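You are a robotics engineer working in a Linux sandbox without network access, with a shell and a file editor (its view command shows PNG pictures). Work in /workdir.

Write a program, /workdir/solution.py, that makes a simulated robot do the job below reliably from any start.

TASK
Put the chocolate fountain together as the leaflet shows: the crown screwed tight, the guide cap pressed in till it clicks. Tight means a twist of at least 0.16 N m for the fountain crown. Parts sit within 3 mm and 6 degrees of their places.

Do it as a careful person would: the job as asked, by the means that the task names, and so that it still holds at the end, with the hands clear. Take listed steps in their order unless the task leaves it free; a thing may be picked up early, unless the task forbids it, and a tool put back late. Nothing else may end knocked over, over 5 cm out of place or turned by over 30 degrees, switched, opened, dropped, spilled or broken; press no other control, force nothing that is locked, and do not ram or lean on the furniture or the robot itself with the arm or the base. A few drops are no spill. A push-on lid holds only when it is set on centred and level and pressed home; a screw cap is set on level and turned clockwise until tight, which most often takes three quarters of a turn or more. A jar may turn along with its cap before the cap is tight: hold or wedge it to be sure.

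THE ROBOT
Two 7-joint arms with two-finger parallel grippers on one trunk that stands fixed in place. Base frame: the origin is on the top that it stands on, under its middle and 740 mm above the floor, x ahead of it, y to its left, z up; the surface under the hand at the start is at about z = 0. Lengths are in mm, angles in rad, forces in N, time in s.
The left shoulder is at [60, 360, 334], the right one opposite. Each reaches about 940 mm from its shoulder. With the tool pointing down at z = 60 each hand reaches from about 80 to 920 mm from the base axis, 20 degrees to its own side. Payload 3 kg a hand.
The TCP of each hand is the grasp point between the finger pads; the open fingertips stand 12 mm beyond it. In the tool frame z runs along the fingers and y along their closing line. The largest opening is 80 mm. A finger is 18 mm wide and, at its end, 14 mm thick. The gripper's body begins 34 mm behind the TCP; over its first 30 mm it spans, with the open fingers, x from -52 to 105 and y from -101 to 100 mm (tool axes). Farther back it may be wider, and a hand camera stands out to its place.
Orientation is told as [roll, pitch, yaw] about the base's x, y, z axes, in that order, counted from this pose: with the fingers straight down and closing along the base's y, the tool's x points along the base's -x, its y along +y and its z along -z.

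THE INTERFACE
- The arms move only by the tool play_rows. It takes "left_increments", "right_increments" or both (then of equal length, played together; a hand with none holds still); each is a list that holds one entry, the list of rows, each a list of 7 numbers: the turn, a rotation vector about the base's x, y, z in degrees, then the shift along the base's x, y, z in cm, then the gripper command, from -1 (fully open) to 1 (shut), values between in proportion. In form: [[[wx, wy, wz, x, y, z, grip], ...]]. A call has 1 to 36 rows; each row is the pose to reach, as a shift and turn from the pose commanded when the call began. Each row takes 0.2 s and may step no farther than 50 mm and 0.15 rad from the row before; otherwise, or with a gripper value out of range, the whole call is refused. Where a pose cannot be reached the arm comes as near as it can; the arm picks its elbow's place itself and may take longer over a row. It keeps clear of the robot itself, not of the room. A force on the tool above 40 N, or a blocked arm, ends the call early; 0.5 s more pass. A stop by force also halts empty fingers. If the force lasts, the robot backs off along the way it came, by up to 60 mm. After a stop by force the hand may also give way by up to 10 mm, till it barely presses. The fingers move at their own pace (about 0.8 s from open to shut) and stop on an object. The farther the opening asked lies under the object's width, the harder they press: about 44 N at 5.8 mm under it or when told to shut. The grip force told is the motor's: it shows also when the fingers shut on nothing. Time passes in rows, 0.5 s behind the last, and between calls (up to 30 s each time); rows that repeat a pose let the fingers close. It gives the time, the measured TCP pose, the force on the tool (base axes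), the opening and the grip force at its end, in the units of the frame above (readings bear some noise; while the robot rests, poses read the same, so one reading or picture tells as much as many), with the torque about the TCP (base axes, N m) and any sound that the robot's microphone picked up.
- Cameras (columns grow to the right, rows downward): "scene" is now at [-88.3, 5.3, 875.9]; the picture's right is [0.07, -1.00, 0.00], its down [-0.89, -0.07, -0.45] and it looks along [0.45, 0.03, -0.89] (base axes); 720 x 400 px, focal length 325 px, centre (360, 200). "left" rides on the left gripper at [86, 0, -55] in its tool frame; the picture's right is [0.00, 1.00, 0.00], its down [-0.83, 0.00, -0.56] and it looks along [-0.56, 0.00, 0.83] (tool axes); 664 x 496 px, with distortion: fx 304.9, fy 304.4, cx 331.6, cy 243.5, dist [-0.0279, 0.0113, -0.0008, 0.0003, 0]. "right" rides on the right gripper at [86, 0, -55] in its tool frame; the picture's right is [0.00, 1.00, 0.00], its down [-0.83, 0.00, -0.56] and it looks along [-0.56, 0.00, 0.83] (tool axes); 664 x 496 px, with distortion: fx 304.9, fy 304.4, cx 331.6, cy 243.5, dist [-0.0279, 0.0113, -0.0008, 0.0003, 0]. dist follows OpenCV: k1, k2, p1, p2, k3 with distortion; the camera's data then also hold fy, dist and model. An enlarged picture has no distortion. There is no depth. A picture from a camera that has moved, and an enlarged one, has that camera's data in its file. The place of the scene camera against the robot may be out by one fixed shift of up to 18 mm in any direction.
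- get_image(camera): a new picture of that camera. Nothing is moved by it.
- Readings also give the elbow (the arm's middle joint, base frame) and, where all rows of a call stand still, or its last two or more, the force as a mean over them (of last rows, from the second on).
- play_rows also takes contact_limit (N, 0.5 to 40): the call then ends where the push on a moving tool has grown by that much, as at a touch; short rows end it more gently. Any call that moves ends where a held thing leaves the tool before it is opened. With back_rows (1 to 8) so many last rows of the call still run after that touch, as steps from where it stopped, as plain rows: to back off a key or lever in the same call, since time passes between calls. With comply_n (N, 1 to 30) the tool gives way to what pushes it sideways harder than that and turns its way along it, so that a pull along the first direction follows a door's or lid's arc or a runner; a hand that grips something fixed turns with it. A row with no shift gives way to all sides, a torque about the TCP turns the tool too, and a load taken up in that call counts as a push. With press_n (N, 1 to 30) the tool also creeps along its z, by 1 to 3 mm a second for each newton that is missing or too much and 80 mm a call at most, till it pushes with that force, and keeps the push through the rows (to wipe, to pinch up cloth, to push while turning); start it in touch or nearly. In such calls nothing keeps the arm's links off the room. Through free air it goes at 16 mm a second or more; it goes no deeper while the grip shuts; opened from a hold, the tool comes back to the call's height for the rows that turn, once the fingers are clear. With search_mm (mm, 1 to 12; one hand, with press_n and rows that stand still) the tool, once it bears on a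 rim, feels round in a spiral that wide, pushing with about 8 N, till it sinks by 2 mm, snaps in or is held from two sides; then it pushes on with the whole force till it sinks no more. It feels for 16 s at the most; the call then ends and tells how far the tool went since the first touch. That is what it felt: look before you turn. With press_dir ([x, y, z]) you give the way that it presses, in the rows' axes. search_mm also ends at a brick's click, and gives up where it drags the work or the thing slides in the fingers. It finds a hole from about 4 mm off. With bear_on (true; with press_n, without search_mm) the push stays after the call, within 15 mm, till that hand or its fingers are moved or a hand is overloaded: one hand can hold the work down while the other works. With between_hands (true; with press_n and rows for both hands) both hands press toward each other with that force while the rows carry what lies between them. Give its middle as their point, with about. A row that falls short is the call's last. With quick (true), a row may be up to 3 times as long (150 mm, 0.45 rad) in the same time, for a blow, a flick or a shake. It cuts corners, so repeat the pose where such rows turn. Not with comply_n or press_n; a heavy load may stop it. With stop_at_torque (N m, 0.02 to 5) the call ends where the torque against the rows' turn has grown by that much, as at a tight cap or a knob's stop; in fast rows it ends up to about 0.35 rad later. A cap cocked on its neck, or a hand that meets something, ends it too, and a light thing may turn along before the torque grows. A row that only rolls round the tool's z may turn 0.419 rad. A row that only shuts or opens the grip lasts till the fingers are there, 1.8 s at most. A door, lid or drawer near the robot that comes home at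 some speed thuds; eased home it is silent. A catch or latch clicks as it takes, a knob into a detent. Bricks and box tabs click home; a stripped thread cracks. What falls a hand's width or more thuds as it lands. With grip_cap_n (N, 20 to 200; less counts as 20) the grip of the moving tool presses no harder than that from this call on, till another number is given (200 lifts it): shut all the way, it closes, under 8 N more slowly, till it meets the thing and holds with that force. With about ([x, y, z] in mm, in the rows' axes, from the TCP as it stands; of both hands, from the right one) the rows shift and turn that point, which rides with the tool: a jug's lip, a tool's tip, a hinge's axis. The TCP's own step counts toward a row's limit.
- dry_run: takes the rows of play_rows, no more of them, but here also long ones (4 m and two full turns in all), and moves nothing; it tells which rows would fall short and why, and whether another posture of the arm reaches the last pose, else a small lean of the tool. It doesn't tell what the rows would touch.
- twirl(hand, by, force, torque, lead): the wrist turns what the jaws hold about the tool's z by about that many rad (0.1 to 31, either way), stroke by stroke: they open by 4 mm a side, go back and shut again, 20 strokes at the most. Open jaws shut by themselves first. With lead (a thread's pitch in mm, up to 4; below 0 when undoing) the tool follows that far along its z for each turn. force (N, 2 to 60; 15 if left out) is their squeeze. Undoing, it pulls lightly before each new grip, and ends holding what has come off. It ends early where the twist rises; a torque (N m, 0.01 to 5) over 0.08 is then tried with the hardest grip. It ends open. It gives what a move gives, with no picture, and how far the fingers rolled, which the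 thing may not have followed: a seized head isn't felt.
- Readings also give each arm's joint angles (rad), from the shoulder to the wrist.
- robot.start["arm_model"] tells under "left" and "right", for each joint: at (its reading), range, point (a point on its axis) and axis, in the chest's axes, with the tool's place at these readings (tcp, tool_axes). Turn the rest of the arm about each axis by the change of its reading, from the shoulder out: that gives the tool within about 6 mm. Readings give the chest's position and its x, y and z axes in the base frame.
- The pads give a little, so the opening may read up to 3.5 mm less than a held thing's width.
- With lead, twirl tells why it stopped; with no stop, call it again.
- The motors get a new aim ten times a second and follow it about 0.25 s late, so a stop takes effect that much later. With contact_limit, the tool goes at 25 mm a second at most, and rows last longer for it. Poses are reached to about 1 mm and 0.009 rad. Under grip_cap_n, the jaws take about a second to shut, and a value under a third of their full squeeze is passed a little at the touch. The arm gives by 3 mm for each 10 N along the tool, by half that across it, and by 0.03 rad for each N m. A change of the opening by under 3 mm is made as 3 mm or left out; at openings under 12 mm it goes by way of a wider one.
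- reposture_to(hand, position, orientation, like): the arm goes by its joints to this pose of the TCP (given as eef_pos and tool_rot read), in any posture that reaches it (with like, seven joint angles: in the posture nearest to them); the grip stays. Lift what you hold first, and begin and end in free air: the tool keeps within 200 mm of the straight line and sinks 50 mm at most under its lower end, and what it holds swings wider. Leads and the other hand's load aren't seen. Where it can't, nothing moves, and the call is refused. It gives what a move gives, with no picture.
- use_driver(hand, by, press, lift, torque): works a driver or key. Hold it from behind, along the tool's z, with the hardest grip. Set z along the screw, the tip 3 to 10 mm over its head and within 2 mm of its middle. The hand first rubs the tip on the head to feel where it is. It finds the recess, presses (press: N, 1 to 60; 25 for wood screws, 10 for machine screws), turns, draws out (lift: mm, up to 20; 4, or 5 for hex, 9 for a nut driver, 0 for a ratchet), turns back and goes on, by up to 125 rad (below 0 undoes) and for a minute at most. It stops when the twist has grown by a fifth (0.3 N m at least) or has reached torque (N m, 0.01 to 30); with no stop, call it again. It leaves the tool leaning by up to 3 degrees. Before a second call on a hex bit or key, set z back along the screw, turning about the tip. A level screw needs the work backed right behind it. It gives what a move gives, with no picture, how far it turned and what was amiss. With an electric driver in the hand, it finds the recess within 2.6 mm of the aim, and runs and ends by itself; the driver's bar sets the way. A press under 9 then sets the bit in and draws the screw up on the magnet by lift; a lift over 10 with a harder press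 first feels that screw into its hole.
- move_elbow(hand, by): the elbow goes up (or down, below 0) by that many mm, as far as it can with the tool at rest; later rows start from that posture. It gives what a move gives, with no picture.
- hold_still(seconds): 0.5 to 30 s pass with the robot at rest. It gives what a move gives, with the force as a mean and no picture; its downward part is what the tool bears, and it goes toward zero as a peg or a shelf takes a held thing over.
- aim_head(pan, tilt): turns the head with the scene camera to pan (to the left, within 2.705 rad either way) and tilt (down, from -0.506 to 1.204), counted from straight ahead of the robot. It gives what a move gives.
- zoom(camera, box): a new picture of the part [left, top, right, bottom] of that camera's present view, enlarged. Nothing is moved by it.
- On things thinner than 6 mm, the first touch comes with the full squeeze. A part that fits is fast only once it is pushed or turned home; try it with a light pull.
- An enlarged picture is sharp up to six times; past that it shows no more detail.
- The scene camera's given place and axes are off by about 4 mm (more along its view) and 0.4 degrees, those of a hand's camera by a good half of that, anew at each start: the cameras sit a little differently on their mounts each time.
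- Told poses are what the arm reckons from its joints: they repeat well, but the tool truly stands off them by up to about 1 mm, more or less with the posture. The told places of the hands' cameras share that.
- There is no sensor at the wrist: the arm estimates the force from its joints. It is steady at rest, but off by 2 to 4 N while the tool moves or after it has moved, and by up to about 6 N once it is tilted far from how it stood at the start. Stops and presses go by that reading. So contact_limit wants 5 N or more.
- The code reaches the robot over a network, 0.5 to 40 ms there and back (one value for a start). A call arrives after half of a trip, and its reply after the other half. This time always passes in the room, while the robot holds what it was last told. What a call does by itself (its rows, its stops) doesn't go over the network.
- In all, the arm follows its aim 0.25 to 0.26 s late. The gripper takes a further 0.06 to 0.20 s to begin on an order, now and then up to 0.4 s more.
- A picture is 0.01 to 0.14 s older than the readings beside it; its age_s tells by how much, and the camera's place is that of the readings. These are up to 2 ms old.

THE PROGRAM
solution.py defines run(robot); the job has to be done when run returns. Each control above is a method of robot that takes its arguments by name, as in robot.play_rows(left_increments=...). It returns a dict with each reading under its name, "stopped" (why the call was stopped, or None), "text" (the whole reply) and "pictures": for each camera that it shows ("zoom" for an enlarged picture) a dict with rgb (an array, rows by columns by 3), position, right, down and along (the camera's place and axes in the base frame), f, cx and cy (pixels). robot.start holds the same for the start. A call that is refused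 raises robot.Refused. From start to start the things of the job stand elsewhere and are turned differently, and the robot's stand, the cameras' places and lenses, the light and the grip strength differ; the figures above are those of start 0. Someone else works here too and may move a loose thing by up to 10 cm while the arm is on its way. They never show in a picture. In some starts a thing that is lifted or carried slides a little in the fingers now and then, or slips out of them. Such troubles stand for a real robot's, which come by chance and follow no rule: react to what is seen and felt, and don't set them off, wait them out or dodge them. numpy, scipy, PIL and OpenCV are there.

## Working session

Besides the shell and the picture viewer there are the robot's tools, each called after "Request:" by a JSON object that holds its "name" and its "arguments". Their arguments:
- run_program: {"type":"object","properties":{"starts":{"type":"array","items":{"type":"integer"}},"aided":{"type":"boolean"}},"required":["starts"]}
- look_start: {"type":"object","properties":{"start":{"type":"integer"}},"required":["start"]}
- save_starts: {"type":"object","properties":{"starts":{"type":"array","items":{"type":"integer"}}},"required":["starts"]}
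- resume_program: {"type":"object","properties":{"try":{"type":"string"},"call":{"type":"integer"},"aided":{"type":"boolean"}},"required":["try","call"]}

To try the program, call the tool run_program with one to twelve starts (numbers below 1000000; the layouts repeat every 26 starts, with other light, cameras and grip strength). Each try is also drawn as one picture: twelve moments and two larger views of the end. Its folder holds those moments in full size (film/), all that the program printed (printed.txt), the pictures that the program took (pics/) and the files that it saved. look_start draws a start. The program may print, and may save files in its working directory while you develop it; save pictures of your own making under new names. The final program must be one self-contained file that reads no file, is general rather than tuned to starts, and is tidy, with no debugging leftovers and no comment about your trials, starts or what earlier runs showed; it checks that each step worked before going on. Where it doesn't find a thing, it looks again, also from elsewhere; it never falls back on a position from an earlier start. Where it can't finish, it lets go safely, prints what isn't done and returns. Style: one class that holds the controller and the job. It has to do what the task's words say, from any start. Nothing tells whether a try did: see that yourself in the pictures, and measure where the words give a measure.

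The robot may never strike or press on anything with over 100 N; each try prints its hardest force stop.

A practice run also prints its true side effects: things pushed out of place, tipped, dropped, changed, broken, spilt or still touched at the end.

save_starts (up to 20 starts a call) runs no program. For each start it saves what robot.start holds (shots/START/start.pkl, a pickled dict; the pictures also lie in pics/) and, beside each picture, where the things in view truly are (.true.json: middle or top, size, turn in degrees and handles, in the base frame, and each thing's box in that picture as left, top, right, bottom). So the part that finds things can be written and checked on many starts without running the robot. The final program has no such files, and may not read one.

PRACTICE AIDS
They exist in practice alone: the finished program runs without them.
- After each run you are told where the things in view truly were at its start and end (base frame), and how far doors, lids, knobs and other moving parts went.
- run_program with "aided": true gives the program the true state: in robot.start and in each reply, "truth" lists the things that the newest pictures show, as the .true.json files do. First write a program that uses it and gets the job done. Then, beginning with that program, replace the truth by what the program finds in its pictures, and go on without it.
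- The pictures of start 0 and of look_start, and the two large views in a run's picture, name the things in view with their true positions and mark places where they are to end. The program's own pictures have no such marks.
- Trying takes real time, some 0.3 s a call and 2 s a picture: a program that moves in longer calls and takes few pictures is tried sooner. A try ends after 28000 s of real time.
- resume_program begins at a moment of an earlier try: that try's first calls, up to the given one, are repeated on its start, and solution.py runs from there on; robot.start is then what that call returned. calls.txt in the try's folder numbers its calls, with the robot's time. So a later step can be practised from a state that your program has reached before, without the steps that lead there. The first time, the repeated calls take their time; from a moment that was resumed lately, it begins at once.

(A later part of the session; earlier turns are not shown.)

```bash
cd /workdir; cat src/d_vision.py
```

```text
# ---------------------------------------------------------------- seeing
# A view is a picture with its camera, the solids that may hide things in it, and the things in it
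# that are accounted for.

EDGE_FLOOR = 3.0


def view_of(picture):
    return Record(rgb=np.float32(picture["rgb"]), eye=np.array(picture["position"], float), focal=picture["f"],
                  axes=np.column_stack([picture["right"], picture["down"], picture["along"]]),
                  centre=np.array([picture["cx"], picture["cy"]]) - 0.5, solids=[], known=[], fields={}, blurred={})


def hidden(shape, points, eye):
    """Which points (in the shape's frame) the shape hides from the eye."""
    ray = eye - points
    (r0, z0, r1, z1), (nr, nz) = shape.faces.T, shape.normals.T
    level = nr * r0 + nz * z0 - nz * points[:, 2:]
    slope = nz * ray[:, 2:]
    pp, pr, rr = ((a[:, :2] * b[:, :2]).sum(1, keepdims=True) for a, b in ((points, points), (points, ray), (ray, ray)))
    a, b, c = nr ** 2 * rr - slope ** 2, nr ** 2 * pr + level * slope, nr ** 2 * pp - level ** 2
    root = np.sqrt(np.maximum(b * b - a * c, 0))
    t = (np.stack([root, -root]) - b) / np.where(abs(a) < 1e-9, 1e-9, a)
    r = np.sqrt(np.maximum(pp + 2 * pr * t + rr * t * t, 0)) - r0
    z = points[:, 2:] + ray[:, 2:] * t - z0
    share = (r * (r1 - r0) + z * (z1 - z0)) / ((r1 - r0) ** 2 + (z1 - z0) ** 2)
    behind = ((t > 0) & (t < 1) & (share >= 0) & (share <= 1) & (abs(nr * r + nz * z) < 0.01)).any((0, 2))
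    if shape.flight:
        radius, _, foot, top, pitch, thickness = shape.flight
        x, y, z = (points + unit(ray) * np.arange(1, 40, 1.2)[:, None, None]).T
        under = (top - z + np.arctan2(y, x) * pitch / (2 * np.pi)) % pitch
        behind |= ((np.hypot(x, y) < radius) & (under < thickness) & (z + under > foot) & (z + under < top)).any(1)
    return behind


def flanks(shape, eye):
    """Edge samples where the line of sight grazes the turned faces."""
    rows = [np.zeros((0, 13))]
    for (r0, z0, r1, z1), (nr, nz) in zip(shape.faces, shape.normals):
        cosine = (r0 - nz * (eye[2] - z0) / nr) / (np.hypot(*eye[:2]) + 1e-6) if nr > 0.01 else 2
        if abs(cosine) < 1:
            for out in round_about_z(heading(eye) + np.arccos(cosine) * np.array([1, -1]))[0]:
                normal, toward = nr * out + nz * Z, 0.01 * unit(eye - r0 * out - z0 * Z)
                rows.append(straight_edge(r0 * out + z0 * Z, r1 * out + z1 * Z, normal + toward, normal - toward))
    return np.vstack(rows)


def project(view, points):
    local = (points - view.eye) @ view.axes
    return local[..., :2] / np.maximum(local[..., 2:], 1) * view.focal + view.centre


def in_picture(view, pixels, margin=4):
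    return ((pixels > margin) & (pixels < np.array(view.rgb.shape[1::-1]) - 1 - margin)).all(-1)


def outline(view, shape, where, count, cropped=True):
    """About so many visible edge samples of a shape: points, pixels, outward normals, weights."""
    eye = apply(np.linalg.inv(where), view.eye)
    rows = np.vstack([shape.edges, flanks(shape, eye)])
    first, second = (((eye - rows[:, :3]) * rows[:, k:k + 3]).sum(1) > 0 for k in (6, 9))
    rows = np.column_stack([rows, first != second])[(first != second) | (first & (rows[:, 12] > 0))]
    if cropped:
        rows = rows[in_picture(view, project(view, apply(where, rows[:, :3])))]
    rows = rows[np.unique(np.linspace(0, len(rows), 2 * count, endpoint=False).astype(int))] if len(rows) else rows
    outward = unit(rows[:, 6:9] + rows[:, 9:12])
    lifted = apply(where, rows[:, :3] + 0.2 * outward)
    free = np.ones(len(rows), bool)
    for solid, at in [(shape, where)] + (view.solids if cropped else []):
        inverse = np.linalg.inv(at)
        free[free] = ~hidden(solid, apply(inverse, lifted[free]), apply(inverse, view.eye))
    rows, points = rows[free], apply(where, rows[free, :3])
    pixels = project(view, points)
    normals = unit(project(view, apply(where, rows[:, :3] + 0.1 * rows[:, 3:6])) - pixels)[:, ::-1] * (1, -1)
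    normals *= np.where(((project(view, lifted[free]) - pixels) * normals).sum(1) < 0, -1, 1)[:, None]
    return Record(points=points, pixels=pixels, normals=normals, rim=rows[:, 13] > 0,
                  weights=np.where(rows[:, 13] > 0, 1.0, shape.creases))


def edge_field(view, shrink):
    """Per pixel of a reduced picture: twice the direction across the edge there, as a complex number."""
    shrink = max(1, int(round(shrink)))
    key = (shrink, len(view.known))
    if key not in view.fields:
        size = np.array(view.rgb.shape[1::-1]) // shrink
        small = cv2.resize(view.rgb[:size[1] * shrink, :size[0] * shrink], tuple(size), interpolation=cv2.INTER_AREA)
        small = cv2.GaussianBlur(small, (0, 0), 0.7)
        dx, dy = (cv2.Sobel(small, cv2.CV_32F, *order, scale=1 / 8) for order in ((1, 0), (0, 1)))
        xx, yy, xy = ((a * b).sum(2) for a, b in ((dx, dx), (dy, dy), (dx, dy)))
        field = (xx - yy + 2j * xy) / (xx + yy + EDGE_FLOOR ** 2)
        mask = np.zeros(field.shape, np.uint8)
        for shape, where in view.known:
            hull = cv2.convexHull(np.int32(np.round((project(view, apply(where, shape.edges[:, :3])) + 0.5) / shrink - 0.5)))
            cv2.fillConvexPoly(mask, hull, 1)
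        field[cv2.dilate(mask, np.ones((3, 3))) > 0] = 0
        view.fields[key] = np.pad(field[1:-1, 1:-1], 1).astype(np.complex64)
    return view.fields[key], shrink


def scan(view, shape, where, shifts, step, count=70, cropped=True):
    """How well (-1 to 1) the outline matches the picture for each shift of a pose."""
    seen = outline(view, shape, where, count, cropped)
    if len(seen.points) < 10:
        return np.zeros(len(shifts))
    field, shrink = edge_field(view, 0.6 * step * view.focal / np.linalg.norm(seen.points.mean(0) - view.eye))
    points, shifts = (np.float32(p @ view.axes) for p in (seen.points - view.eye, shifts))
    scale = np.float32(view.focal / shrink) / np.maximum(points[:, 2] + shifts[:, 2:], 1)
    column, row = (np.clip((points[:, k] + shifts[:, k:k + 1]) * scale + np.float32((view.centre[k] + 0.5) / shrink),
                           0, field.shape[1 - k] - 1).astype(np.int32) for k in (0, 1))
    wanted = np.complex64((seen.normals @ (1, -1j)) ** 2 * seen.weights / seen.weights.sum())
    return (field.ravel()[row * field.shape[1] + column] @ wanted).real


def nearest_edges(view, seen, reach):
    """For each sample: how many pixels along its normal the likeliest edge lies, and how clear it is."""
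    blur = 1 if reach < 8 else 2 if reach < 20 else 3
    if blur not in view.blurred:
        view.blurred[blur] = cv2.GaussianBlur(view.rgb, (0, 0), 0.7 * blur)
    stride = 0.5 * blur
    offsets = np.arange(-int(reach / stride) - 2, int(reach / stride) + 3) * stride
    sideways = np.array([-3, -1, 1, 3])[:, None, None, None] * (seen.normals[:, None, ::-1] * (1, -1))
    spots = np.float32(seen.pixels[:, None] + offsets[:, None] * seen.normals[:, None] + sideways)
    colours = cv2.remap(view.blurred[blur], spots.reshape(-1, len(offsets), 2), None, cv2.INTER_CUBIC,
                        borderMode=cv2.BORDER_REPLICATE).reshape(4, -1, len(offsets), 3).mean(0)
    contrast = np.linalg.norm(colours[:, 2:] - colours[:, :-2], axis=2)
    before, peak, after = contrast[:, :-2], contrast[:, 1:-1], contrast[:, 2:]
    offsets = offsets[2:-2] + stride * np.clip((after - before) / np.maximum(4 * peak - 2 * before - 2 * after, 1e-6), -1, 1)
    clear = (peak >= before) * (peak > after) * peak ** 2 / (peak ** 2 + EDGE_FLOOR ** 2)
    best = np.argmax(clear * peak ** 0.3 * np.exp(-(offsets / reach) ** 2), axis=1)[:, None]
    return np.take_along_axis(offsets, best, 1)[:, 0], np.take_along_axis(clear, best, 1)[:, 0]


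def refine(views, shape, where, doubt, reach=2.0):
    """Pulls a pose onto the edges. The doubt of the start is (sideways, height, tilt, yaw)."""
    start, pivot = where, (0, 0, shape.height / 2)
    stiffness = np.diag(np.array(doubt, float)[[0, 0, 1, 2, 2, 3]] ** -2)
    for width in np.geomspace(reach, 0.3, 6).repeat(2):
        centre, axes = apply(where, pivot), where[:3, :3]
        normal = stiffness.copy()
        pull = stiffness @ np.hstack([(apply(start, pivot) - centre) @ axes, turn_between(where, start) @ axes])
        hits = total = 0
        for view in views:
            seen = outline(view, shape, where, 220)
            if len(seen.points) < 10:
                continue
            local = (seen.points - view.eye) @ view.axes
            pixel = np.median(local[:, 2]) / view.focal
            offsets, clear = nearest_edges(view, seen, max(2.0, 1.5 * width / pixel))
            slant = -(seen.normals * local[:, :2]).sum(1, keepdims=True) / local[:, 2:]
            across = np.hstack([seen.normals, slant]) @ view.axes.T * (view.focal * pixel / local[:, 2:])
            rates = np.hstack([across @ axes, np.cross(seen.points - centre, across) @ axes])
            errors, spread = offsets * pixel, max(0.5 * width, 0.8 * pixel)
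            weights = seen.weights * clear / (1 + (errors / spread) ** 2) ** 2 * 40 / seen.weights.sum() / spread ** 2
            normal += rates.T @ (rates * weights[:, None])
            pull += rates.T @ (errors * weights)
            hits += seen.weights @ (clear * (abs(errors) < max(0.3, 1.2 * pixel)))
            total += seen.weights.sum()
        step = np.linalg.solve(normal, pull)
        where = moved(where, axes @ step[:3], axes @ step[3:], centre)
    return Record(pose=where, match=hits / max(total, 30))


def off_centre(view, point):
    """0 in the middle of the picture, 1 at its border."""
    return np.max(abs(2 * project(view, point) / view.rgb.shape[1::-1] - 1))


def looks_black(view, shape, where):
    """Whether the picture is much darker just inside the outline than just outside it."""
    seen = outline(view, shape, where, 60)
    pixels, across = seen.pixels[seen.rim], 1.5 * view.focal / np.linalg.norm(where[:3, 3] - view.eye) * seen.normals[seen.rim]
    if len(pixels) < 10:
        return False
    inside, outside = (cv2.remap(view.rgb, np.float32(pixels + side * across)[None], None, cv2.INTER_LINEAR).mean(2)
                       for side in (-1, 1.5))
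    return np.percentile(inside, 65) < 0.5 * np.percentile(outside, 75)


def search(views, shape, guesses, shifts, doubt, cropped=True):
    """The best fit among all the shifts of all the guessed poses."""
    step, peaks, fits = np.linalg.norm(shifts[1] - shifts[0]), [], []
    for guess in guesses:
        view = min(views, key=lambda view: off_centre(view, apply(guess, Z * shape.height / 2)))
        scores = scan(view, shape, guess, shifts, step, cropped=cropped)
        peaks.append((scores.max(), moved(guess, shifts[scores.argmax()]), view))
    for score, where, view in sorted(peaks, key=lambda peak: -peak[0])[:8]:
        fit = refine([view], shape, where, doubt, max(0.5, 1.2 * step))
        wrong_colour = not cropped and looks_black(view, shape, fit.pose) != shape.black
        fits.append(Record(pose=fit.pose, match=fit.match, quality=(fit.match + score) / 2 - 0.2 * wrong_colour))
    return max(fits, key=lambda fit: fit.quality)


def measure(views, shape, guesses, shifts, doubt):
    """The exact pose of a shape in close views. The last view is the one that shows its key."""
    fit = search(views[:1], shape, guesses, shifts, doubt)
    if shape.keyed:
        turns = [fit.pose @ pose(turn=Z * yaw) for yaw in np.radians(np.arange(-45, 45, 5))]
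        fit = search(views[-1:], shape, turns, grid(0.6, 0.3), (0.5, 0.5, 0.003, 0.1))
    return refine(views, shape, fit.pose, doubt, 0.6)


def spun(shape, poses):
    """The poses, each turned about its axis in as many ways as look clearly different."""
    return [where @ pose(turn=Z * yaw) for where in poses for yaw in (np.arange(8) * np.pi / 4 if shape.flight else [0])]


def upright(shape, places):
    """Poses of a part that stands on the board at one of these places."""
    return spun(shape, [pose((x, y, BOARD_TOP)) for x, y, *_ in places])


def leaning(shape, places):
    """Poses of a low part that has one side on the board's edge and the other on the table."""
    spans = np.unique(np.maximum(shape.radius * np.array([1.1, 1.6]), 2 * BOARD_TOP))
    return [pose((x, y, BOARD_TOP * shape.radius / span), axis * np.arcsin(BOARD_TOP / span))
            for x, y, *_ in places for span in spans for axis in round_about_z(np.arange(8) * np.pi / 4)[0]
            if shape.height < 3 * shape.radius]
```

```bash
cd /workdir; sed -n 1,330p src/e_job.py
```

```text
# ---------------------------------------------------------------- the controller and the job

class FountainBuilder:
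    """One arm works at a time while the other waits at the side. A setback raises RuntimeError."""

    def __init__(self, robot):
        self.robot, self.readings, self.lens = robot, dict(robot.start), {}
        self.arms = [Record(name=name, side=side, opening=80, lens_error=None,
                            shoulder=np.add(robot.start["chest position"], robot.start["arm_model"][name]["point"][0]))
                     for name, side in (("left", 1), ("right", -1))]
        for self.arm in self.arms:
            self.learn_lens(self.arm.name, robot.start, self.tool())
        self.fountain = Record(shape=BASE, pose=None, seen=False, exact=False)
        self.parts = [Record(shape=shape, pose=None, seen=False, exact=False, grip=grip, width=width, seat=seat,
                             play=play) for shape, grip, width, seat, play in STEPS]
        self.fixtures, self.board, self.held, self.hold = [], None, None, None

    # ------------------------------------------------------------ the job

    def run(self):
        finish = {SMALL.name: self.seat_tiers, CROWN.name: self.tighten_crown, CAP.name: self.press_cap}
        try:
            self.persist(self.survey)
            self.persist(self.measure_base)
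            while self.parts:
                part = self.parts[0]
                self.persist(self.install, part)
                if part.shape.name in finish:
                    self.persist(finish[part.shape.name], part, tries=3)
                self.fountain.shape = stacked(self.fountain.shape, part.shape, part.seat)
                self.parts.pop(0)
            self.persist(self.park)
            print("The fountain is together: the crown is tight and the cap has clicked.")
        except (RuntimeError, self.robot.Refused) as trouble:
            print(f"Stopped: {trouble}. Not done:", ", ".join(part.shape.name for part in self.parts) or "parking")
            self.let_go()

    def persist(self, action, *arguments, tries=6):
        for left in reversed(range(tries)):
            try:
                return action(*arguments)
            except RuntimeError as trouble:
                if not left:
                    raise
                print(f"Trying again: {trouble}.")
                self.back_off()

    def back_off(self):
        """Rises clear of the work, with the part if it is still in the fingers."""
        if not self.held:
            self.set_opening(min(80, self.gap() + 14))
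        rise = self.fountain.shape.height + 50 + (self.held.grip if self.held else TIP) - self.tool()[2, 3]
        self.follow([moved(self.tool(), Z * max(rise, 0))], 15)

    def let_go(self):
        for action in (self.back_off, self.set_aside, self.park):
            try:
                if self.held or action != self.set_aside:
                    action()
            except (RuntimeError, self.robot.Refused) as trouble:
                print(f"While letting go: {trouble}.")

    def install(self, part):
        if not self.held and not self.near_seat(part):
            self.take(part)
            if angle(self.hold[:3, 2], -Z) > 0.15 or not self.serves(self.arm, part):
                self.set_aside()
                self.take(part)
        if self.held:
            self.insert(part)
        self.check_seated(part, part.play + 2.5)

    def near_seat(self, part):
        return part.seen and np.linalg.norm((part.pose - self.fountain.pose)[:2, 3]) < 40

    # ------------------------------------------------------------ taking and setting down

    def take(self, part):
        self.locate(part)
        arm, grasp = self.plan_grasp(part, self.arms)
        self.use(arm)
        top = apply(part.pose, Z * part.shape.height)
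        self.travel(self.viewpoint(top, top[2] + 45, 0, roll_of(arm, grasp)), part.width + 18)
        self.inspect(part)
        grasp = self.plan_grasp(part, [arm])[1]
        self.travel(moved(grasp, (part.shape.height - part.grip + 22) * part.pose[:3, 2]))
        if self.feel_way(grasp) > 3:
            raise RuntimeError(f"the hand met something on its way to the {part.shape.name}")
        self.set_opening(0)
        if not -5 < self.gap() - part.width < 2.5:
            raise RuntimeError(f"the fingers did not close on the {part.shape.name}")
        hold = np.linalg.inv(self.tool()) @ part.pose
        self.held, self.hold = part, moved(hold, -Y * apply(hold, Z * part.grip)[1])
        self.move([moved(self.tool(), 30 * Z)], 8)
        if part.shape is AUGER and len(self.fixtures) == 1:
            self.fixtures.append((PEG, part.pose))

    def plan_grasp(self, part, arms):
        """The arm and tool pose that take the part with room to spare and with the least detour."""
        options = []
        for arm in arms:
            for lean in (0, -0.25, 0.25, -0.5, 0.5) if part.shape.height < 50 else (0,):
                detour = 5 * (lean != 0 or not self.serves(arm, part)) + 4 * abs(lean) + 0.3 * (arm is not self.arm)
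                detour += self.effort(arm, part.pose[:3, 3])
                for roll in np.linspace(-2.4, 2.4, 33):
                    tool = stance(arm, part.pose, part.grip + 6 * abs(lean), roll, lean)
                    room = self.room(arm, tool, part.width + 18, part) if strain(arm, tool) < 2.4 else 0
                    if room > 2:
                        options.append((self.awkwardness(arm, tool, room) + detour, arm, tool))
        if not options:
            part.seen = False
            raise RuntimeError(f"no hand can get at the {part.shape.name}")
        return min(options, key=lambda option: option[0])[1:]

    @staticmethod
    def effort(arm, place):
        """The strain of working at a place on the board and over it."""
        return sum(strain(arm, stance(arm, pose(place), height, 0)) for height in (30, 260))

    def serves(self, arm, part):
        """Whether an arm reaches high enough over the fountain to fit the part."""
        return strain(arm, stance(arm, self.fountain.pose, self.fountain.shape.height + part.grip + 25, 0)) < 1.5

    def set_aside(self):
        """Stands the held part on a free spot of the board from where it is easy to take and fit."""
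        part, corner = self.held, np.array([365, 125]) - self.held.shape.radius
        spots = apply(self.board, box((*-corner, 0), (*corner, 0), 25))
        low, high = (np.minimum(self.from_things(spots + rise * Z), self.from_trunk(spots + rise * Z))
                     for rise in (0, part.grip + PALM + 10))
        effort = {arm.name: np.array([self.effort(arm, spot) for spot in spots]) for arm in self.arms}
        cost = (np.maximum(part.shape.radius + 35 - low, 0) / 3 + np.maximum(110 - high, 0) / 15
                + np.min([effort[arm.name] + 9 * (not self.serves(arm, part)) for arm in self.arms], axis=0)
                + effort[self.arm.name] + np.linalg.norm(spots - self.tool()[:3, 3], axis=1) / 1000)
        plans = [(cost[k], *self.plan_setting(pose(spots[k]), 16), pose(spots[k])) for k in np.argsort(cost)[:30]]
        tool, spot = min(plans, key=lambda plan: plan[0] + plan[1])[2:]
        self.travel(moved(tool, 40 * Z))
        self.inspect_hold()
        if self.feel_way(moved(self.tool_for(spot), -4 * Z)) > 9:
            raise RuntimeError(f"the spot for the {part.shape.name} is not free")
        self.release()

    def plan_setting(self, place, ways):
        """The cost and tool pose of the easiest way to hold the part at a place, turned about its axis."""
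        options = []
        for yaw in np.arange(ways) * 2 * np.pi / ways:
            tool = place @ pose(turn=Z * yaw) @ np.linalg.inv(self.hold)
            options.append((self.awkwardness(self.arm, tool, self.room(self.arm, tool, self.held.width + 14)), tool))
        return min(options, key=lambda option: option[0])

    def awkwardness(self, arm, tool, room):
        turn = abs(roll_of(arm, tool) - roll_of(arm, self.tool(arm)))
        return strain(arm, tool) + 0.02 * max(0, 25 - room) ** 2 + 0.1 * turn

    def tool_for(self, place, keyed=False):
        """The tool pose, turned least from the present one, that puts the held part at a place."""
        yaw = heading((self.tool() @ self.hold)[:3, 0] @ place[:3, :3])
        return place @ pose(turn=Z * (yaw - keyed * wrap(yaw, np.pi / 2))) @ np.linalg.inv(self.hold)

    def release(self):
        """Takes the push off first, or a finger that still bears on the part would drag it along."""
        part = self.held
        part.pose = self.tool() @ self.hold
        axis = part.pose[:3, 2]
        push = self.readings[self.arm.name + "_force"] @ axis
        self.follow([moved(self.tool(), (GIVE * max(push, 0) + 0.5) * axis)])
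        self.held = None
        self.set_opening(part.width + 14)
        self.move([moved(self.tool(), (part.shape.height - part.grip + 30) * axis)], 15)

    # ------------------------------------------------------------ fitting

    def insert(self, part):
        """Lines the held part up over the fountain, lowers it as far as it goes and lets go."""
        top = self.fountain.shape.height
        above = top + (25 if part.shape.keyed else 12)
        self.aim(part, above)
        axis = self.fountain.pose[:3, 2]
        tool = self.tool_for(self.fountain.pose @ pose(Z * part.seat), part.shape.keyed)
        self.move([moved(tool, (height - part.seat) * axis) for height in (above, top + 3)], 25)
        self.settle(moved(tool, (top + 3 - part.seat) * axis))
        # The palm must stay over the auger's tip, so the lower rings slide the last of their way down the tube.
        lowest = max(-2, top + 3 - PALM - self.height_of(tool))
        goal, allowed = moved(tool, lowest * axis), max(0, part.play - lowest) + 2
        if self.feel_way(goal) > allowed and self.coax(part, goal) > allowed:
            raise RuntimeError(f"the {part.shape.name} did not go on")
        self.release()

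    def aim(self, part, above):
        """Holds the part beside the fountain's top and measures both with the same camera."""
        for _ in range(3):
            if not self.fountain.exact:
                self.measure_base()
            tool = self.plan_setting(self.fountain.pose @ pose(Z * above), 4 if part.shape.keyed else 24)[1]
            beside = [moved(tool, side * (part.shape.radius + 28) * tool[:3, 1]) for side in (-1, 1)]
            self.travel(min(beside, key=lambda option: strain(self.arm, option)))
            if self.inspect_top():
                return self.inspect_hold()
        raise RuntimeError("the fountain's top can't be made out")

    def coax(self, part, goal):
        """Pushes lightly while turning a keyed part to and fro, or while feeling round with a plain one."""
        start, axis = self.tool(), self.fountain.pose[:3, 2]
        if part.shape.keyed:
            for yaw in np.radians([3, -3, 6, -6, 9, -9, 12, -12]):
                sunk = self.height_of(start) - self.height_of(self.tool())
                if sunk < 4:
                    self.follow([moved(start, -sunk * axis, yaw * axis, self.fountain.pose[:3, 3])], rest=3, press_n=6)
        else:
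            self.follow([start], rest=3, press_n=8, search_mm=3)
        return self.feel_way(moved(self.tool(), (self.height_of(goal) - self.height_of(self.tool())) * axis))

    def height_of(self, where):
        """Height over the fountain's foot, along its axis."""
        return (where - self.fountain.pose)[:3, 3] @ self.fountain.pose[:3, 2]

    def check_seated(self, part, tolerance):
        self.inspect_seat(part)
        if self.rise(part) > tolerance:
            raise RuntimeError(f"the {part.shape.name} sits {self.rise(part):.0f} mm too high")
        if part.shape.keyed:
            self.fountain.pose = self.fountain.pose @ pose(turn=Z * heading(part.pose[:3, 0] @ self.fountain.pose[:3, :3]))

    def rise(self, part):
        return self.height_of(part.pose) - part.seat

    def wring(self, height, opening, force, **limit):
        """Presses the fingertips on what is at this height and turns it clockwise by one stroke.

        Returns the height at the stroke's end and how far it turned.
        """
        axis = self.fountain.pose[:3, 2]
        over = stance(self.arm, self.fountain.pose, height + TIP + 8, roll_of(self.arm, self.tool()))
        if self.arm.opening != opening:
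            self.travel(moved(over, 20 * axis), opening)
            self.move([over], 8)
        start = stance(self.arm, self.fountain.pose, height + TIP + 3, self.arm.side * STROKE / 2)
        self.spin(self.arm.side * (roll_of(self.arm, start) - roll_of(self.arm, self.tool())))
        self.settle(start)
        self.follow([self.tool()], rest=4, press_n=force)
        if force > 20:
            drift = np.cross(axis, np.cross((self.tool() - start)[:3, 3], axis))
            self.follow([moved(self.tool(), -1.5 * drift)], press_n=force)
        self.spin(-STROKE, press_n=force, **limit)
        height, push = self.height_of(self.tool()) - TIP, self.readings[self.arm.name + "_force"] @ axis
        turn = self.arm.side * (roll_of(self.arm, start) - roll_of(self.arm, self.tool()))
        self.follow([moved(self.tool(), (GIVE * max(push, 0) + 5) * axis)])
        return height, turn

    def seat_tiers(self, part):
        """The upper tiers can catch on their spacers; turning the top one under a push settles both."""
        for force in (9, 9, 14):
            if self.rise(part) > 1.2:
                height = self.height_of(part.pose) + 15
                for _ in range(2):
                    height = self.wring(height, 44, force)[0]
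                self.move([moved(self.tool(), 45 * self.fountain.pose[:3, 2])], 15)
                self.inspect_seat(part)
        if self.rise(part) > 2.8:
            raise RuntimeError("the tiers do not settle")

    def tighten_crown(self, part):
        """The tube turns along unless it is pressed on the pan, so the last strokes push hard on the crown's rim."""
        height, tight = self.height_of(part.pose) + CROWN.height, False
        for _ in range(int(self.rise(part) / (THREAD_PITCH * STROKE / (2 * np.pi)) - 0.3)):
            height = self.wring(height, 36, 8)[0]
        height = self.wring(height, 36, 30)[0]
        for margin in (1.6, 1.6, 1.3, 1.3, 1.1):
            if not tight:
                height, turn = self.wring(height, 36, 30, stop_at_torque=margin * TIGHT)
                tight = turn < 1.5
        self.move([moved(self.tool(), 30 * self.fountain.pose[:3, 2])], 15)
        self.check_seated(part, 1.5)
        if not tight:
            raise RuntimeError("the crown does not get tight")

    def press_cap(self, part):
        """Pushes on the cap's knob with the shut fingertips, ever harder, till it clicks."""
        axis = self.fountain.pose[:3, 2]
        touch = stance(self.arm, self.fountain.pose, part.seat + CAP.height + TIP, roll_of(self.arm, self.tool()))
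        self.set_opening(0)
        self.travel(moved(touch, 12 * axis))
        self.feel_way(moved(touch, -3 * axis))
        clicked = "snap" in self.readings["text"]
        for force, deeper in ((18, 0), (30, 0), (None, 3), (None, 7)):
            if not clicked:
                self.follow([moved(self.tool(), -deeper * axis)], rest=5, **({"press_n": force} if force else {}))
                clicked = "snap" in self.readings["text"]
        self.follow([moved(self.tool(), 45 * axis)], 15)
        self.check_seated(part, 1.5)
        if not clicked:
            raise RuntimeError("the cap did not click")

    # ------------------------------------------------------------ finding things

    def survey(self):
        """With both arms out of the way, the head camera finds the board, the leaflet and the parts."""
        for self.arm in self.arms:
            self.park()
        self.call("aim_head", pan=0.0, tilt=1.05)
        self.learn_lens("scene", self.call("get_image", camera="scene"), pose())
        view = self.look((400, 0, 0), 450, "scene")
        guesses = [pose((450, 0, BOARD_TOP), Z * yaw) for yaw in np.arange(0, np.pi, 0.025)]
        board = search([view], BOARD, guesses, grid(240, 7), (10, 0.1, 0.001, 0.03), cropped=False)
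        if board.match < 0.5:
            raise RuntimeError("the board can't be seen")
        view.known.append((BOARD, board.pose))
        guesses = [pose((300, 0, 0), Z * yaw) for yaw in np.arange(0, 2 * np.pi, 0.05)]
        leaflet = search([view], LEAFLET, guesses, grid(400, 7), (10, 0.1, 0.001, 0.05), cropped=False)
        self.board, self.fixtures = board.pose, [(LEAFLET, leaflet.pose)]
        self.take_stock([self.look(place, 215, "scene") for place in self.stations()], self.board_places(), 0.5)
        for part in self.parts:
            if not part.seen and self.fountain.seen:  # most likely the base hides it
                part.pose = moved(pose(self.fountain.pose[:3, 3]), 120 * unit(self.fountain.pose[:3, 3] * (1, 1, 0)))

    def measure_base(self):
        self.locate(self.fountain)
        height = max(210, self.fountain.shape.height + 60 + (self.held.grip if self.held else 0))
        self.travel(self.viewpoint(self.fountain.pose[:3, 3], height, 40 if self.held else 0))
        self.inspect(self.fountain)

    def stations(self):
        return apply(self.board, [(along, 0, 0) for along in (-290, 0, 290)])

    def board_places(self):
        return apply(self.board, box((-400, -160, 0), (400, 160, 0), 81))

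    def take_stock(self, views, places, enough):
        """Finds what the views should show: first where it was, then upright or leaning at these places."""
        loose = sorted(self.loose(), key=lambda part: PLAINEST_FIRST.index(part.shape.name))
        wanted = [thing for thing in [self.fountain] + loose
```

```bash
cd /workdir; sed -n 330,620p src/e_job.py
```

```text
        wanted = [thing for thing in [self.fountain] + loose
                  if not thing.seen or min(off_centre(view, thing.pose[:3, 3]) for view in views) < 0.85]
        for stage, needed in enumerate((0.55, 0.7, enough)):
            for thing in [thing for thing in wanted if thing.seen or stage]:
                shape = thing.shape
                if stage:
                    guesses = upright(shape, places) + (leaning(shape, places) if stage == 2 else [])
                    fit = search(views, shape, guesses, grid(50, 2.5), (5, 3, 0.02 * stage ** 2, 0.3), cropped=False)
                else:
                    fit = search(views, shape, spun(shape, [thing.pose]), grid(25, 2.5), (5, 3, 0.02, 0.3), cropped=False)
                thing.seen = fit.quality > needed
                if thing.seen:
                    wanted = [other for other in wanted if other is not thing]
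                    if not thing.exact or np.linalg.norm((fit.pose - thing.pose)[:2, 3]) > 6:
                        thing.pose, thing.exact = fit.pose, False
                    for view in views:
                        view.known.append((shape, fit.pose))
                        view.solids.append((shape, fit.pose))

    def locate(self, thing):
        """Looks from above where the thing was; failing that, over the whole board, from two sides."""
        if thing.pose is not None:
            place = thing.pose[:3, 3]
            self.take_stock([self.overlook(place, 0.8 if thing.seen else -1.2)], place + grid(80, 80), 0.66)
        for roll in (0.8, -1.2):
            if not thing.seen:
                self.take_stock([self.overlook(place, roll) for place in self.stations()], self.board_places(), 0.58)
        if not thing.seen:
            raise RuntimeError(f"the {thing.shape.name} can't be found")

    def overlook(self, place, roll):
        if not self.held:
            self.use(min(self.arms, key=lambda arm: self.effort(arm, place) + 0.3 * (arm is not self.arm)))
        self.travel(self.viewpoint(place, 310 + (self.held.grip if self.held else 0), 60, roll))
        return self.look(place, 190)

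    def viewpoint(self, place, height, back, roll=0.8):
        """A pose in easy reach from which the hand's camera sees a place."""
        options = []
        for turn in roll + np.linspace(-3, 3, 13):
            for further in (0, 50, 100, 150):
                tool = stance(self.arm, pose((*place[:2], 0)), height, turn) @ pose(X * (back + further))
                tight = max(0, 30 - self.room(self.arm, tool, 80)) / 5
                options.append((3 * strain(self.arm, tool) + tight + abs(turn - roll) + further / 50, tool))
        return min(options, key=lambda option: option[0])[1]

    def calibrate(self):
        """Seen from three sides, a part seems to shift by the error in the camera's given place."""
        def worth(thing):
            awkward = strain(self.arm, stance(self.arm, thing.pose, 210, 0)) > 1 or thing.pose[2, 2] < 0.9995
            return thing.shape.radius - 100 * awkward

        mark = max((thing for thing in [self.fountain] + self.loose() if thing.seen), key=worth)
        rates, places = [], []
        for roll in (1.6, 0, -1.6):
            self.travel(stance(self.arm, pose(mark.pose[:3, 3]), max(165, mark.shape.height + 60), roll), 80)
            self.inspect(mark, 25, (-5, 0, 5))
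            rates.append(np.hstack([np.eye(3)[:, :2], self.tool()[:3, :3]]))
            places.append(mark.pose[:3, 3] - BOARD_TOP * Z)
        solution, misfit = np.linalg.lstsq(np.vstack(rates), np.hstack(places), rcond=None)[:2]
        if misfit[0] > 6:
            raise RuntimeError(f"the {mark.shape.name} did not keep still")
        self.arm.lens_error, mark.pose[:3, 3] = solution[2:], (*solution[:2], BOARD_TOP)

    # ------------------------------------------------------------ measuring things

    def close_ups(self, thing, where, slack=10):
        """A view of the whole thing and, for the auger, a closer one of its flight's end."""
        shape = thing.shape
        views = [self.look(apply(where, Z * shape.height / 2), np.hypot(shape.radius, shape.height / 2) + slack)]
        if shape is AUGER:
            views.append(self.look(apply(where, Z * (shape.height - 20)), 18 + slack))
        for view in views:
            view.solids += self.solids(thing)
        return views

    def inspect(self, thing, slack=10, rises=(0,)):
        """Measures a thing that stands under the hand."""
        shape, doubt, shifts = thing.shape, (3, 3, 0.1, 0.2), grid(slack, 1.5)
        views, place = self.close_ups(thing, thing.pose, slack), [thing.pose[:3, 3]]
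        fit = measure(views, shape, spun(shape, [moved(thing.pose, rise * Z) for rise in rises]), shifts, doubt)
        if fit.match < 0.75:
            other = measure(views, shape, upright(shape, place) + leaning(shape, place), shifts, doubt)
            fit = max(fit, other, key=lambda fit: fit.match)
        thing.seen = thing.exact = fit.match > 0.55
        if not thing.seen:
            raise RuntimeError(f"the {shape.name} is not where it was")
        if angle(fit.pose[:3, 2], Z) < 0.04:
            level = moved(fit.pose, turn=swing(fit.pose[:3, 2], Z), about=apply(fit.pose, Z * shape.height / 2))
            fit = refine(views, shape, level, (1, 1, 1e-4, 0.1), 0.8)
        thing.pose = fit.pose

    def inspect_hold(self):
        """Measures how the held part sits in the fingers."""
        part, tool = self.held, self.tool()
        where, (across, closing, along) = tool @ self.hold, tool[:3, :3].T
        views = self.close_ups(part, where)
        fit = measure(views, part.shape, [where], grid(2, 1, across, along), (1, 1, 0.015, 0.1))
        if fit.match < 0.8:
            guesses = [moved(where, turn=closing * tip, about=tool[:3, 3]) for tip in np.linspace(-0.2, 0.2, 13)]
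            slid = measure(views, part.shape, guesses, grid(9, 1, across, along), (1, 1, 0.03, 0.1))
            fit = slid if slid.match > fit.match + 0.05 else fit
        if fit.match < 0.45:
            raise RuntimeError(f"the {part.shape.name} can't be made out in the fingers")
        self.hold = np.linalg.inv(tool) @ fit.pose

    def inspect_top(self):
        """Measures where the fountain's top is. Says whether it was there."""
        fountain, axis = self.fountain, self.fountain.pose[:3, 2]
        view = self.look(apply(fountain.pose, Z * (fountain.shape.height - 12)), 28)
        view.solids.append((self.held.shape, self.tool() @ self.hold))
        fit = measure([view], fountain.shape, [fountain.pose], grid(6, 1), (2, 0.3, 1e-4, 0.1))
        fountain.seen = fountain.exact = fit.match > 0.5
        if fountain.seen:
            top = apply(fit.pose, Z * fountain.shape.height)
            where = moved(fit.pose, turn=swing(fit.pose[:3, 2], axis), about=top)
            fountain.pose = moved(where, -self.height_of(where) * axis)
        return fountain.seen

    def inspect_seat(self, part):
        """Measures a part that has been set on the fountain, from a second side if need be."""
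        axis, roll = self.fountain.pose[:3, 2], roll_of(self.arm, self.tool())
        seat = moved(part.pose, -self.rise(part) * axis)
        top = apply(self.fountain.pose, Z * max(part.seat + part.shape.height, self.fountain.shape.height))
        for turn in (roll, roll - np.copysign(1.5, roll)):
            self.travel(self.viewpoint(top, top[2] + 30, 30, turn), 80)
            fit = measure(self.close_ups(part, seat, 14), part.shape, [seat], np.arange(-3, 14, 0.7)[:, None] * axis,
                          (0.5, 2, 0.01, 0.1))
            part.seen = fit.match > 0.5 and np.linalg.norm(np.cross(fit.pose[:3, 3] - top, axis)) < 3.5
            if part.seen:
                part.pose = fit.pose
                return
        raise RuntimeError(f"the {part.shape.name} is not on its seat")

    def learn_lens(self, camera, reply, carrier):
        picture = reply["pictures"][camera]
        view = view_of(picture)
        mount = pose(view.eye)
        mount[:3, :3] = view.axes
        self.lens[camera] = Record(mount=np.linalg.inv(carrier) @ mount, focal=view.focal, centre=view.centre,
                                   size=np.array(view.rgb.shape[1::-1]))

    def look(self, place, radius, camera=None):
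        """An enlarged view of a ball, from the working hand's camera unless another is named."""
        lens, carrier = self.lens[camera or self.arm.name], pose() if camera else self.tool()
        local = apply(np.linalg.inv(carrier @ lens.mount), place)
        scale = lens.focal / max(local[2], 1)
        half = lens.size / 2 * np.clip(2 * radius * scale / lens.size[1], 1 / 6, 0.99)
        middle = np.clip(lens.centre + local[:2] * scale, half, lens.size - half)
        corners = np.hstack([middle - half, middle + half]).tolist()
        view = view_of(self.call("zoom", camera=camera or self.arm.name, box=corners)["pictures"]["zoom"])
        if not camera:
            view.solids += [(FINGER, carrier @ pose((0, side * (self.gap() / 2 + 8), -PALM))) for side in (-1, 1)]
            if self.arm.lens_error is not None:
                view.eye -= carrier[:3, :3] @ self.arm.lens_error
        return view

    # ------------------------------------------------------------ keeping clear

    def loose(self):
        return [part for part in self.parts if part is not self.held]

    def solids(self, but=None):
        return self.fixtures + [(thing.shape, thing.pose) for thing in [self.fountain] + self.loose()
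                                if thing.pose is not None and thing is not but]

    def room(self, arm, tool, opening, but=None, load=np.zeros((0, 3))):
        """The gap that the hand, the forearm and a load leave to everything else."""
        body, wrist = apply(tool, np.vstack([HAND, load])), wrist_of(arm, tool)
        fingers = apply(tool, [(x, side * (opening / 2 + y), z) for side in (-1, 1) for x in (-9, 9)
                               for y, z in ((0, 12), (14, 12), (26, -20))])
        elbow = (wrist + arm.shoulder) / 2 + 230 * Z
        points = np.vstack([body, fingers, wrist, wrist + (elbow - wrist) / 4])
        girth = np.repeat([0, 60], [len(points) - 2, 2])
        return min((self.from_things(points, but) - girth).min(), self.from_trunk(body).min(),
                   body[:, 2].min() - BOARD_TOP)

    def from_things(self, points, but=None):
        return np.min([np.full(len(points), 500)] + [distance(*solid, points) for solid in self.solids(but)], axis=0)

    def from_trunk(self, points):
        """Distance from the head's mast and from the pedestals, which widen into the shoulders."""
        girth = np.interp(points[:, 2], (180, 260), (108, 135))
        return np.min([np.hypot(*points[:, :2].T) - 45]
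                      + [np.hypot(*(points - arm.shoulder)[:, :2].T) - girth for arm in self.arms], axis=0)

    # ------------------------------------------------------------ moving

    def use(self, arm):
        for self.arm in self.arms:
            if self.arm is not arm:
                self.park()
        self.arm = arm
        if arm.lens_error is None and any(thing.seen for thing in [self.fountain] + self.loose()):
            self.calibrate()

    def park(self):
        """Swings the arm aside, and further round if the other may need the room at its shoulder."""
        arm = self.arm
        crowded = any(part.seen and np.linalg.norm((part.pose[:3, 3] - arm.shoulder)[:2]) < 280 for part in self.parts)
        bearing = 1.5 if crowded else 0.7
        if arm.side * heading(self.tool()[:3, 3] - arm.shoulder) < bearing - 0.1:
            self.travel(stance(arm, pose(arm.shoulder, Z * arm.side * bearing) @ pose(520 * X), 20, 0.8))

    def travel(self, goal, opening=None):
        """Goes to a pose by the lowest way that keeps clear of everything."""
        start, options = self.tool(), []
        load = apply(self.hold, self.held.shape.edges[::12, :3]) if self.held else np.zeros((0, 3))
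        self.arm.opening = opening or self.arm.opening
        for floor in np.arange(min(start[2, 3], goal[2, 3], 430), 440, 15):
            way = arc(self.arm, *(moved(end, Z * max(0, floor - end[2, 3])) for end in (start, goal)))
            out = [min(np.linalg.norm((tool - end)[:2, 3]) for end in (start, goal)) for tool in way]
            spare = min(self.room(self.arm, tool, max(self.gap(), self.arm.opening), load=load) - min(35, 8 + away / 3)
                        for tool, away in zip(way, out))
            options.append((spare, way))
            if spare > 0:
                break
        self.move(max(options, key=lambda option: option[0])[1] + [goal])

    def move(self, way, step=45):
        """A move through free air that has to arrive."""
        stopped = self.follow(way, step, rest=1)
        if stopped or np.linalg.norm((self.tool() - way[-1])[:3, 3]) > 10:
            raise RuntimeError(f"the {self.arm.name} hand did not get there ({stopped or 'out of reach'})")

    def settle(self, goal):
        for _ in range(2):
            if np.linalg.norm((self.tool() - goal)[:3, 3]) > 0.4 or np.linalg.norm(turn_between(self.tool(), goal)) > 0.005:
                self.follow([goal])

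    def feel_way(self, goal):
        """Moves slowly till the goal or a touch. Returns how much of the way is left."""
        left = np.inf
        while left > 2.5:
            before, stopped = left, self.follow([goal], 4.9, contact_limit=7)
            left = np.linalg.norm((self.tool() - goal)[:3, 3])
            if not stopped or before - left < 1.5:
                break
        return left

    def spin(self, yaw, **options):
        """Rolls the tool about its own axis, anticlockwise as seen from above."""
        start = self.tool()
        way = [start @ pose(turn=-Z * turn) for turn in np.linspace(0, yaw, 2 + int(abs(yaw) / 0.35))[1:]]
        stopped = self.follow(way, turn_step=0.4, rest=1, **options)
        if stopped and "torque grew" not in stopped:
            raise RuntimeError("the hand was stopped while turning")

    def follow(self, way, step=45, turn_step=0.14, rest=0, **options):
        """Plays a way of tool poses. Returns why it was stopped, if it was."""
        poses = [self.tool()]
        for goal in way:
            last = poses[-1]
            shift, turn = (goal - last)[:3, 3], turn_between(last, goal)
            count = 1 + int(max(np.linalg.norm(shift) / step, np.linalg.norm(turn) / turn_step))
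            poses += [moved(last, shift * share, turn * share) for share in np.arange(1, count + 1) / count]
        poses += poses[-1:] * rest
        for first in range(0, len(poses) - 1, 36):
            origin, grip = poses[first], 1 - self.arm.opening / 40
            rows = np.array([[*np.degrees(turn_between(origin, where)), *(where - origin)[:3, 3] / 10, grip]
                             for where in poses[first + 1:first + 37]])
            stopped = self.call("play_rows", **{self.arm.name + "_increments": [rows.tolist()]}, **options)["stopped"]
            if self.held and self.gap() < 0.7 * self.held.width:
                part, self.held = self.held, None
                part.pose, part.seen = pose((*self.tool()[:2, 3], BOARD_TOP)), False
                raise RuntimeError(f"the {part.shape.name} slipped out")
            if stopped:
                return stopped
        return None

    def set_opening(self, opening):
        self.arm.opening = opening
        self.follow([self.tool()])

    def call(self, name, **arguments):
        reply = getattr(self.robot, name)(**arguments)
        self.readings.update(reply)
        return reply

    def tool(self, arm=None):
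        name = (arm or self.arm).name
        turn = Rotation.from_euler("xyz", self.readings[name + "_tool_rot"]).as_rotvec()
        return pose(self.readings[name + "_eef_pos"], turn) @ DOWN

    def gap(self):
        return self.readings[self.arm.name + "_finger_gap"]


def run(robot):
    FountainBuilder(robot).run()
```

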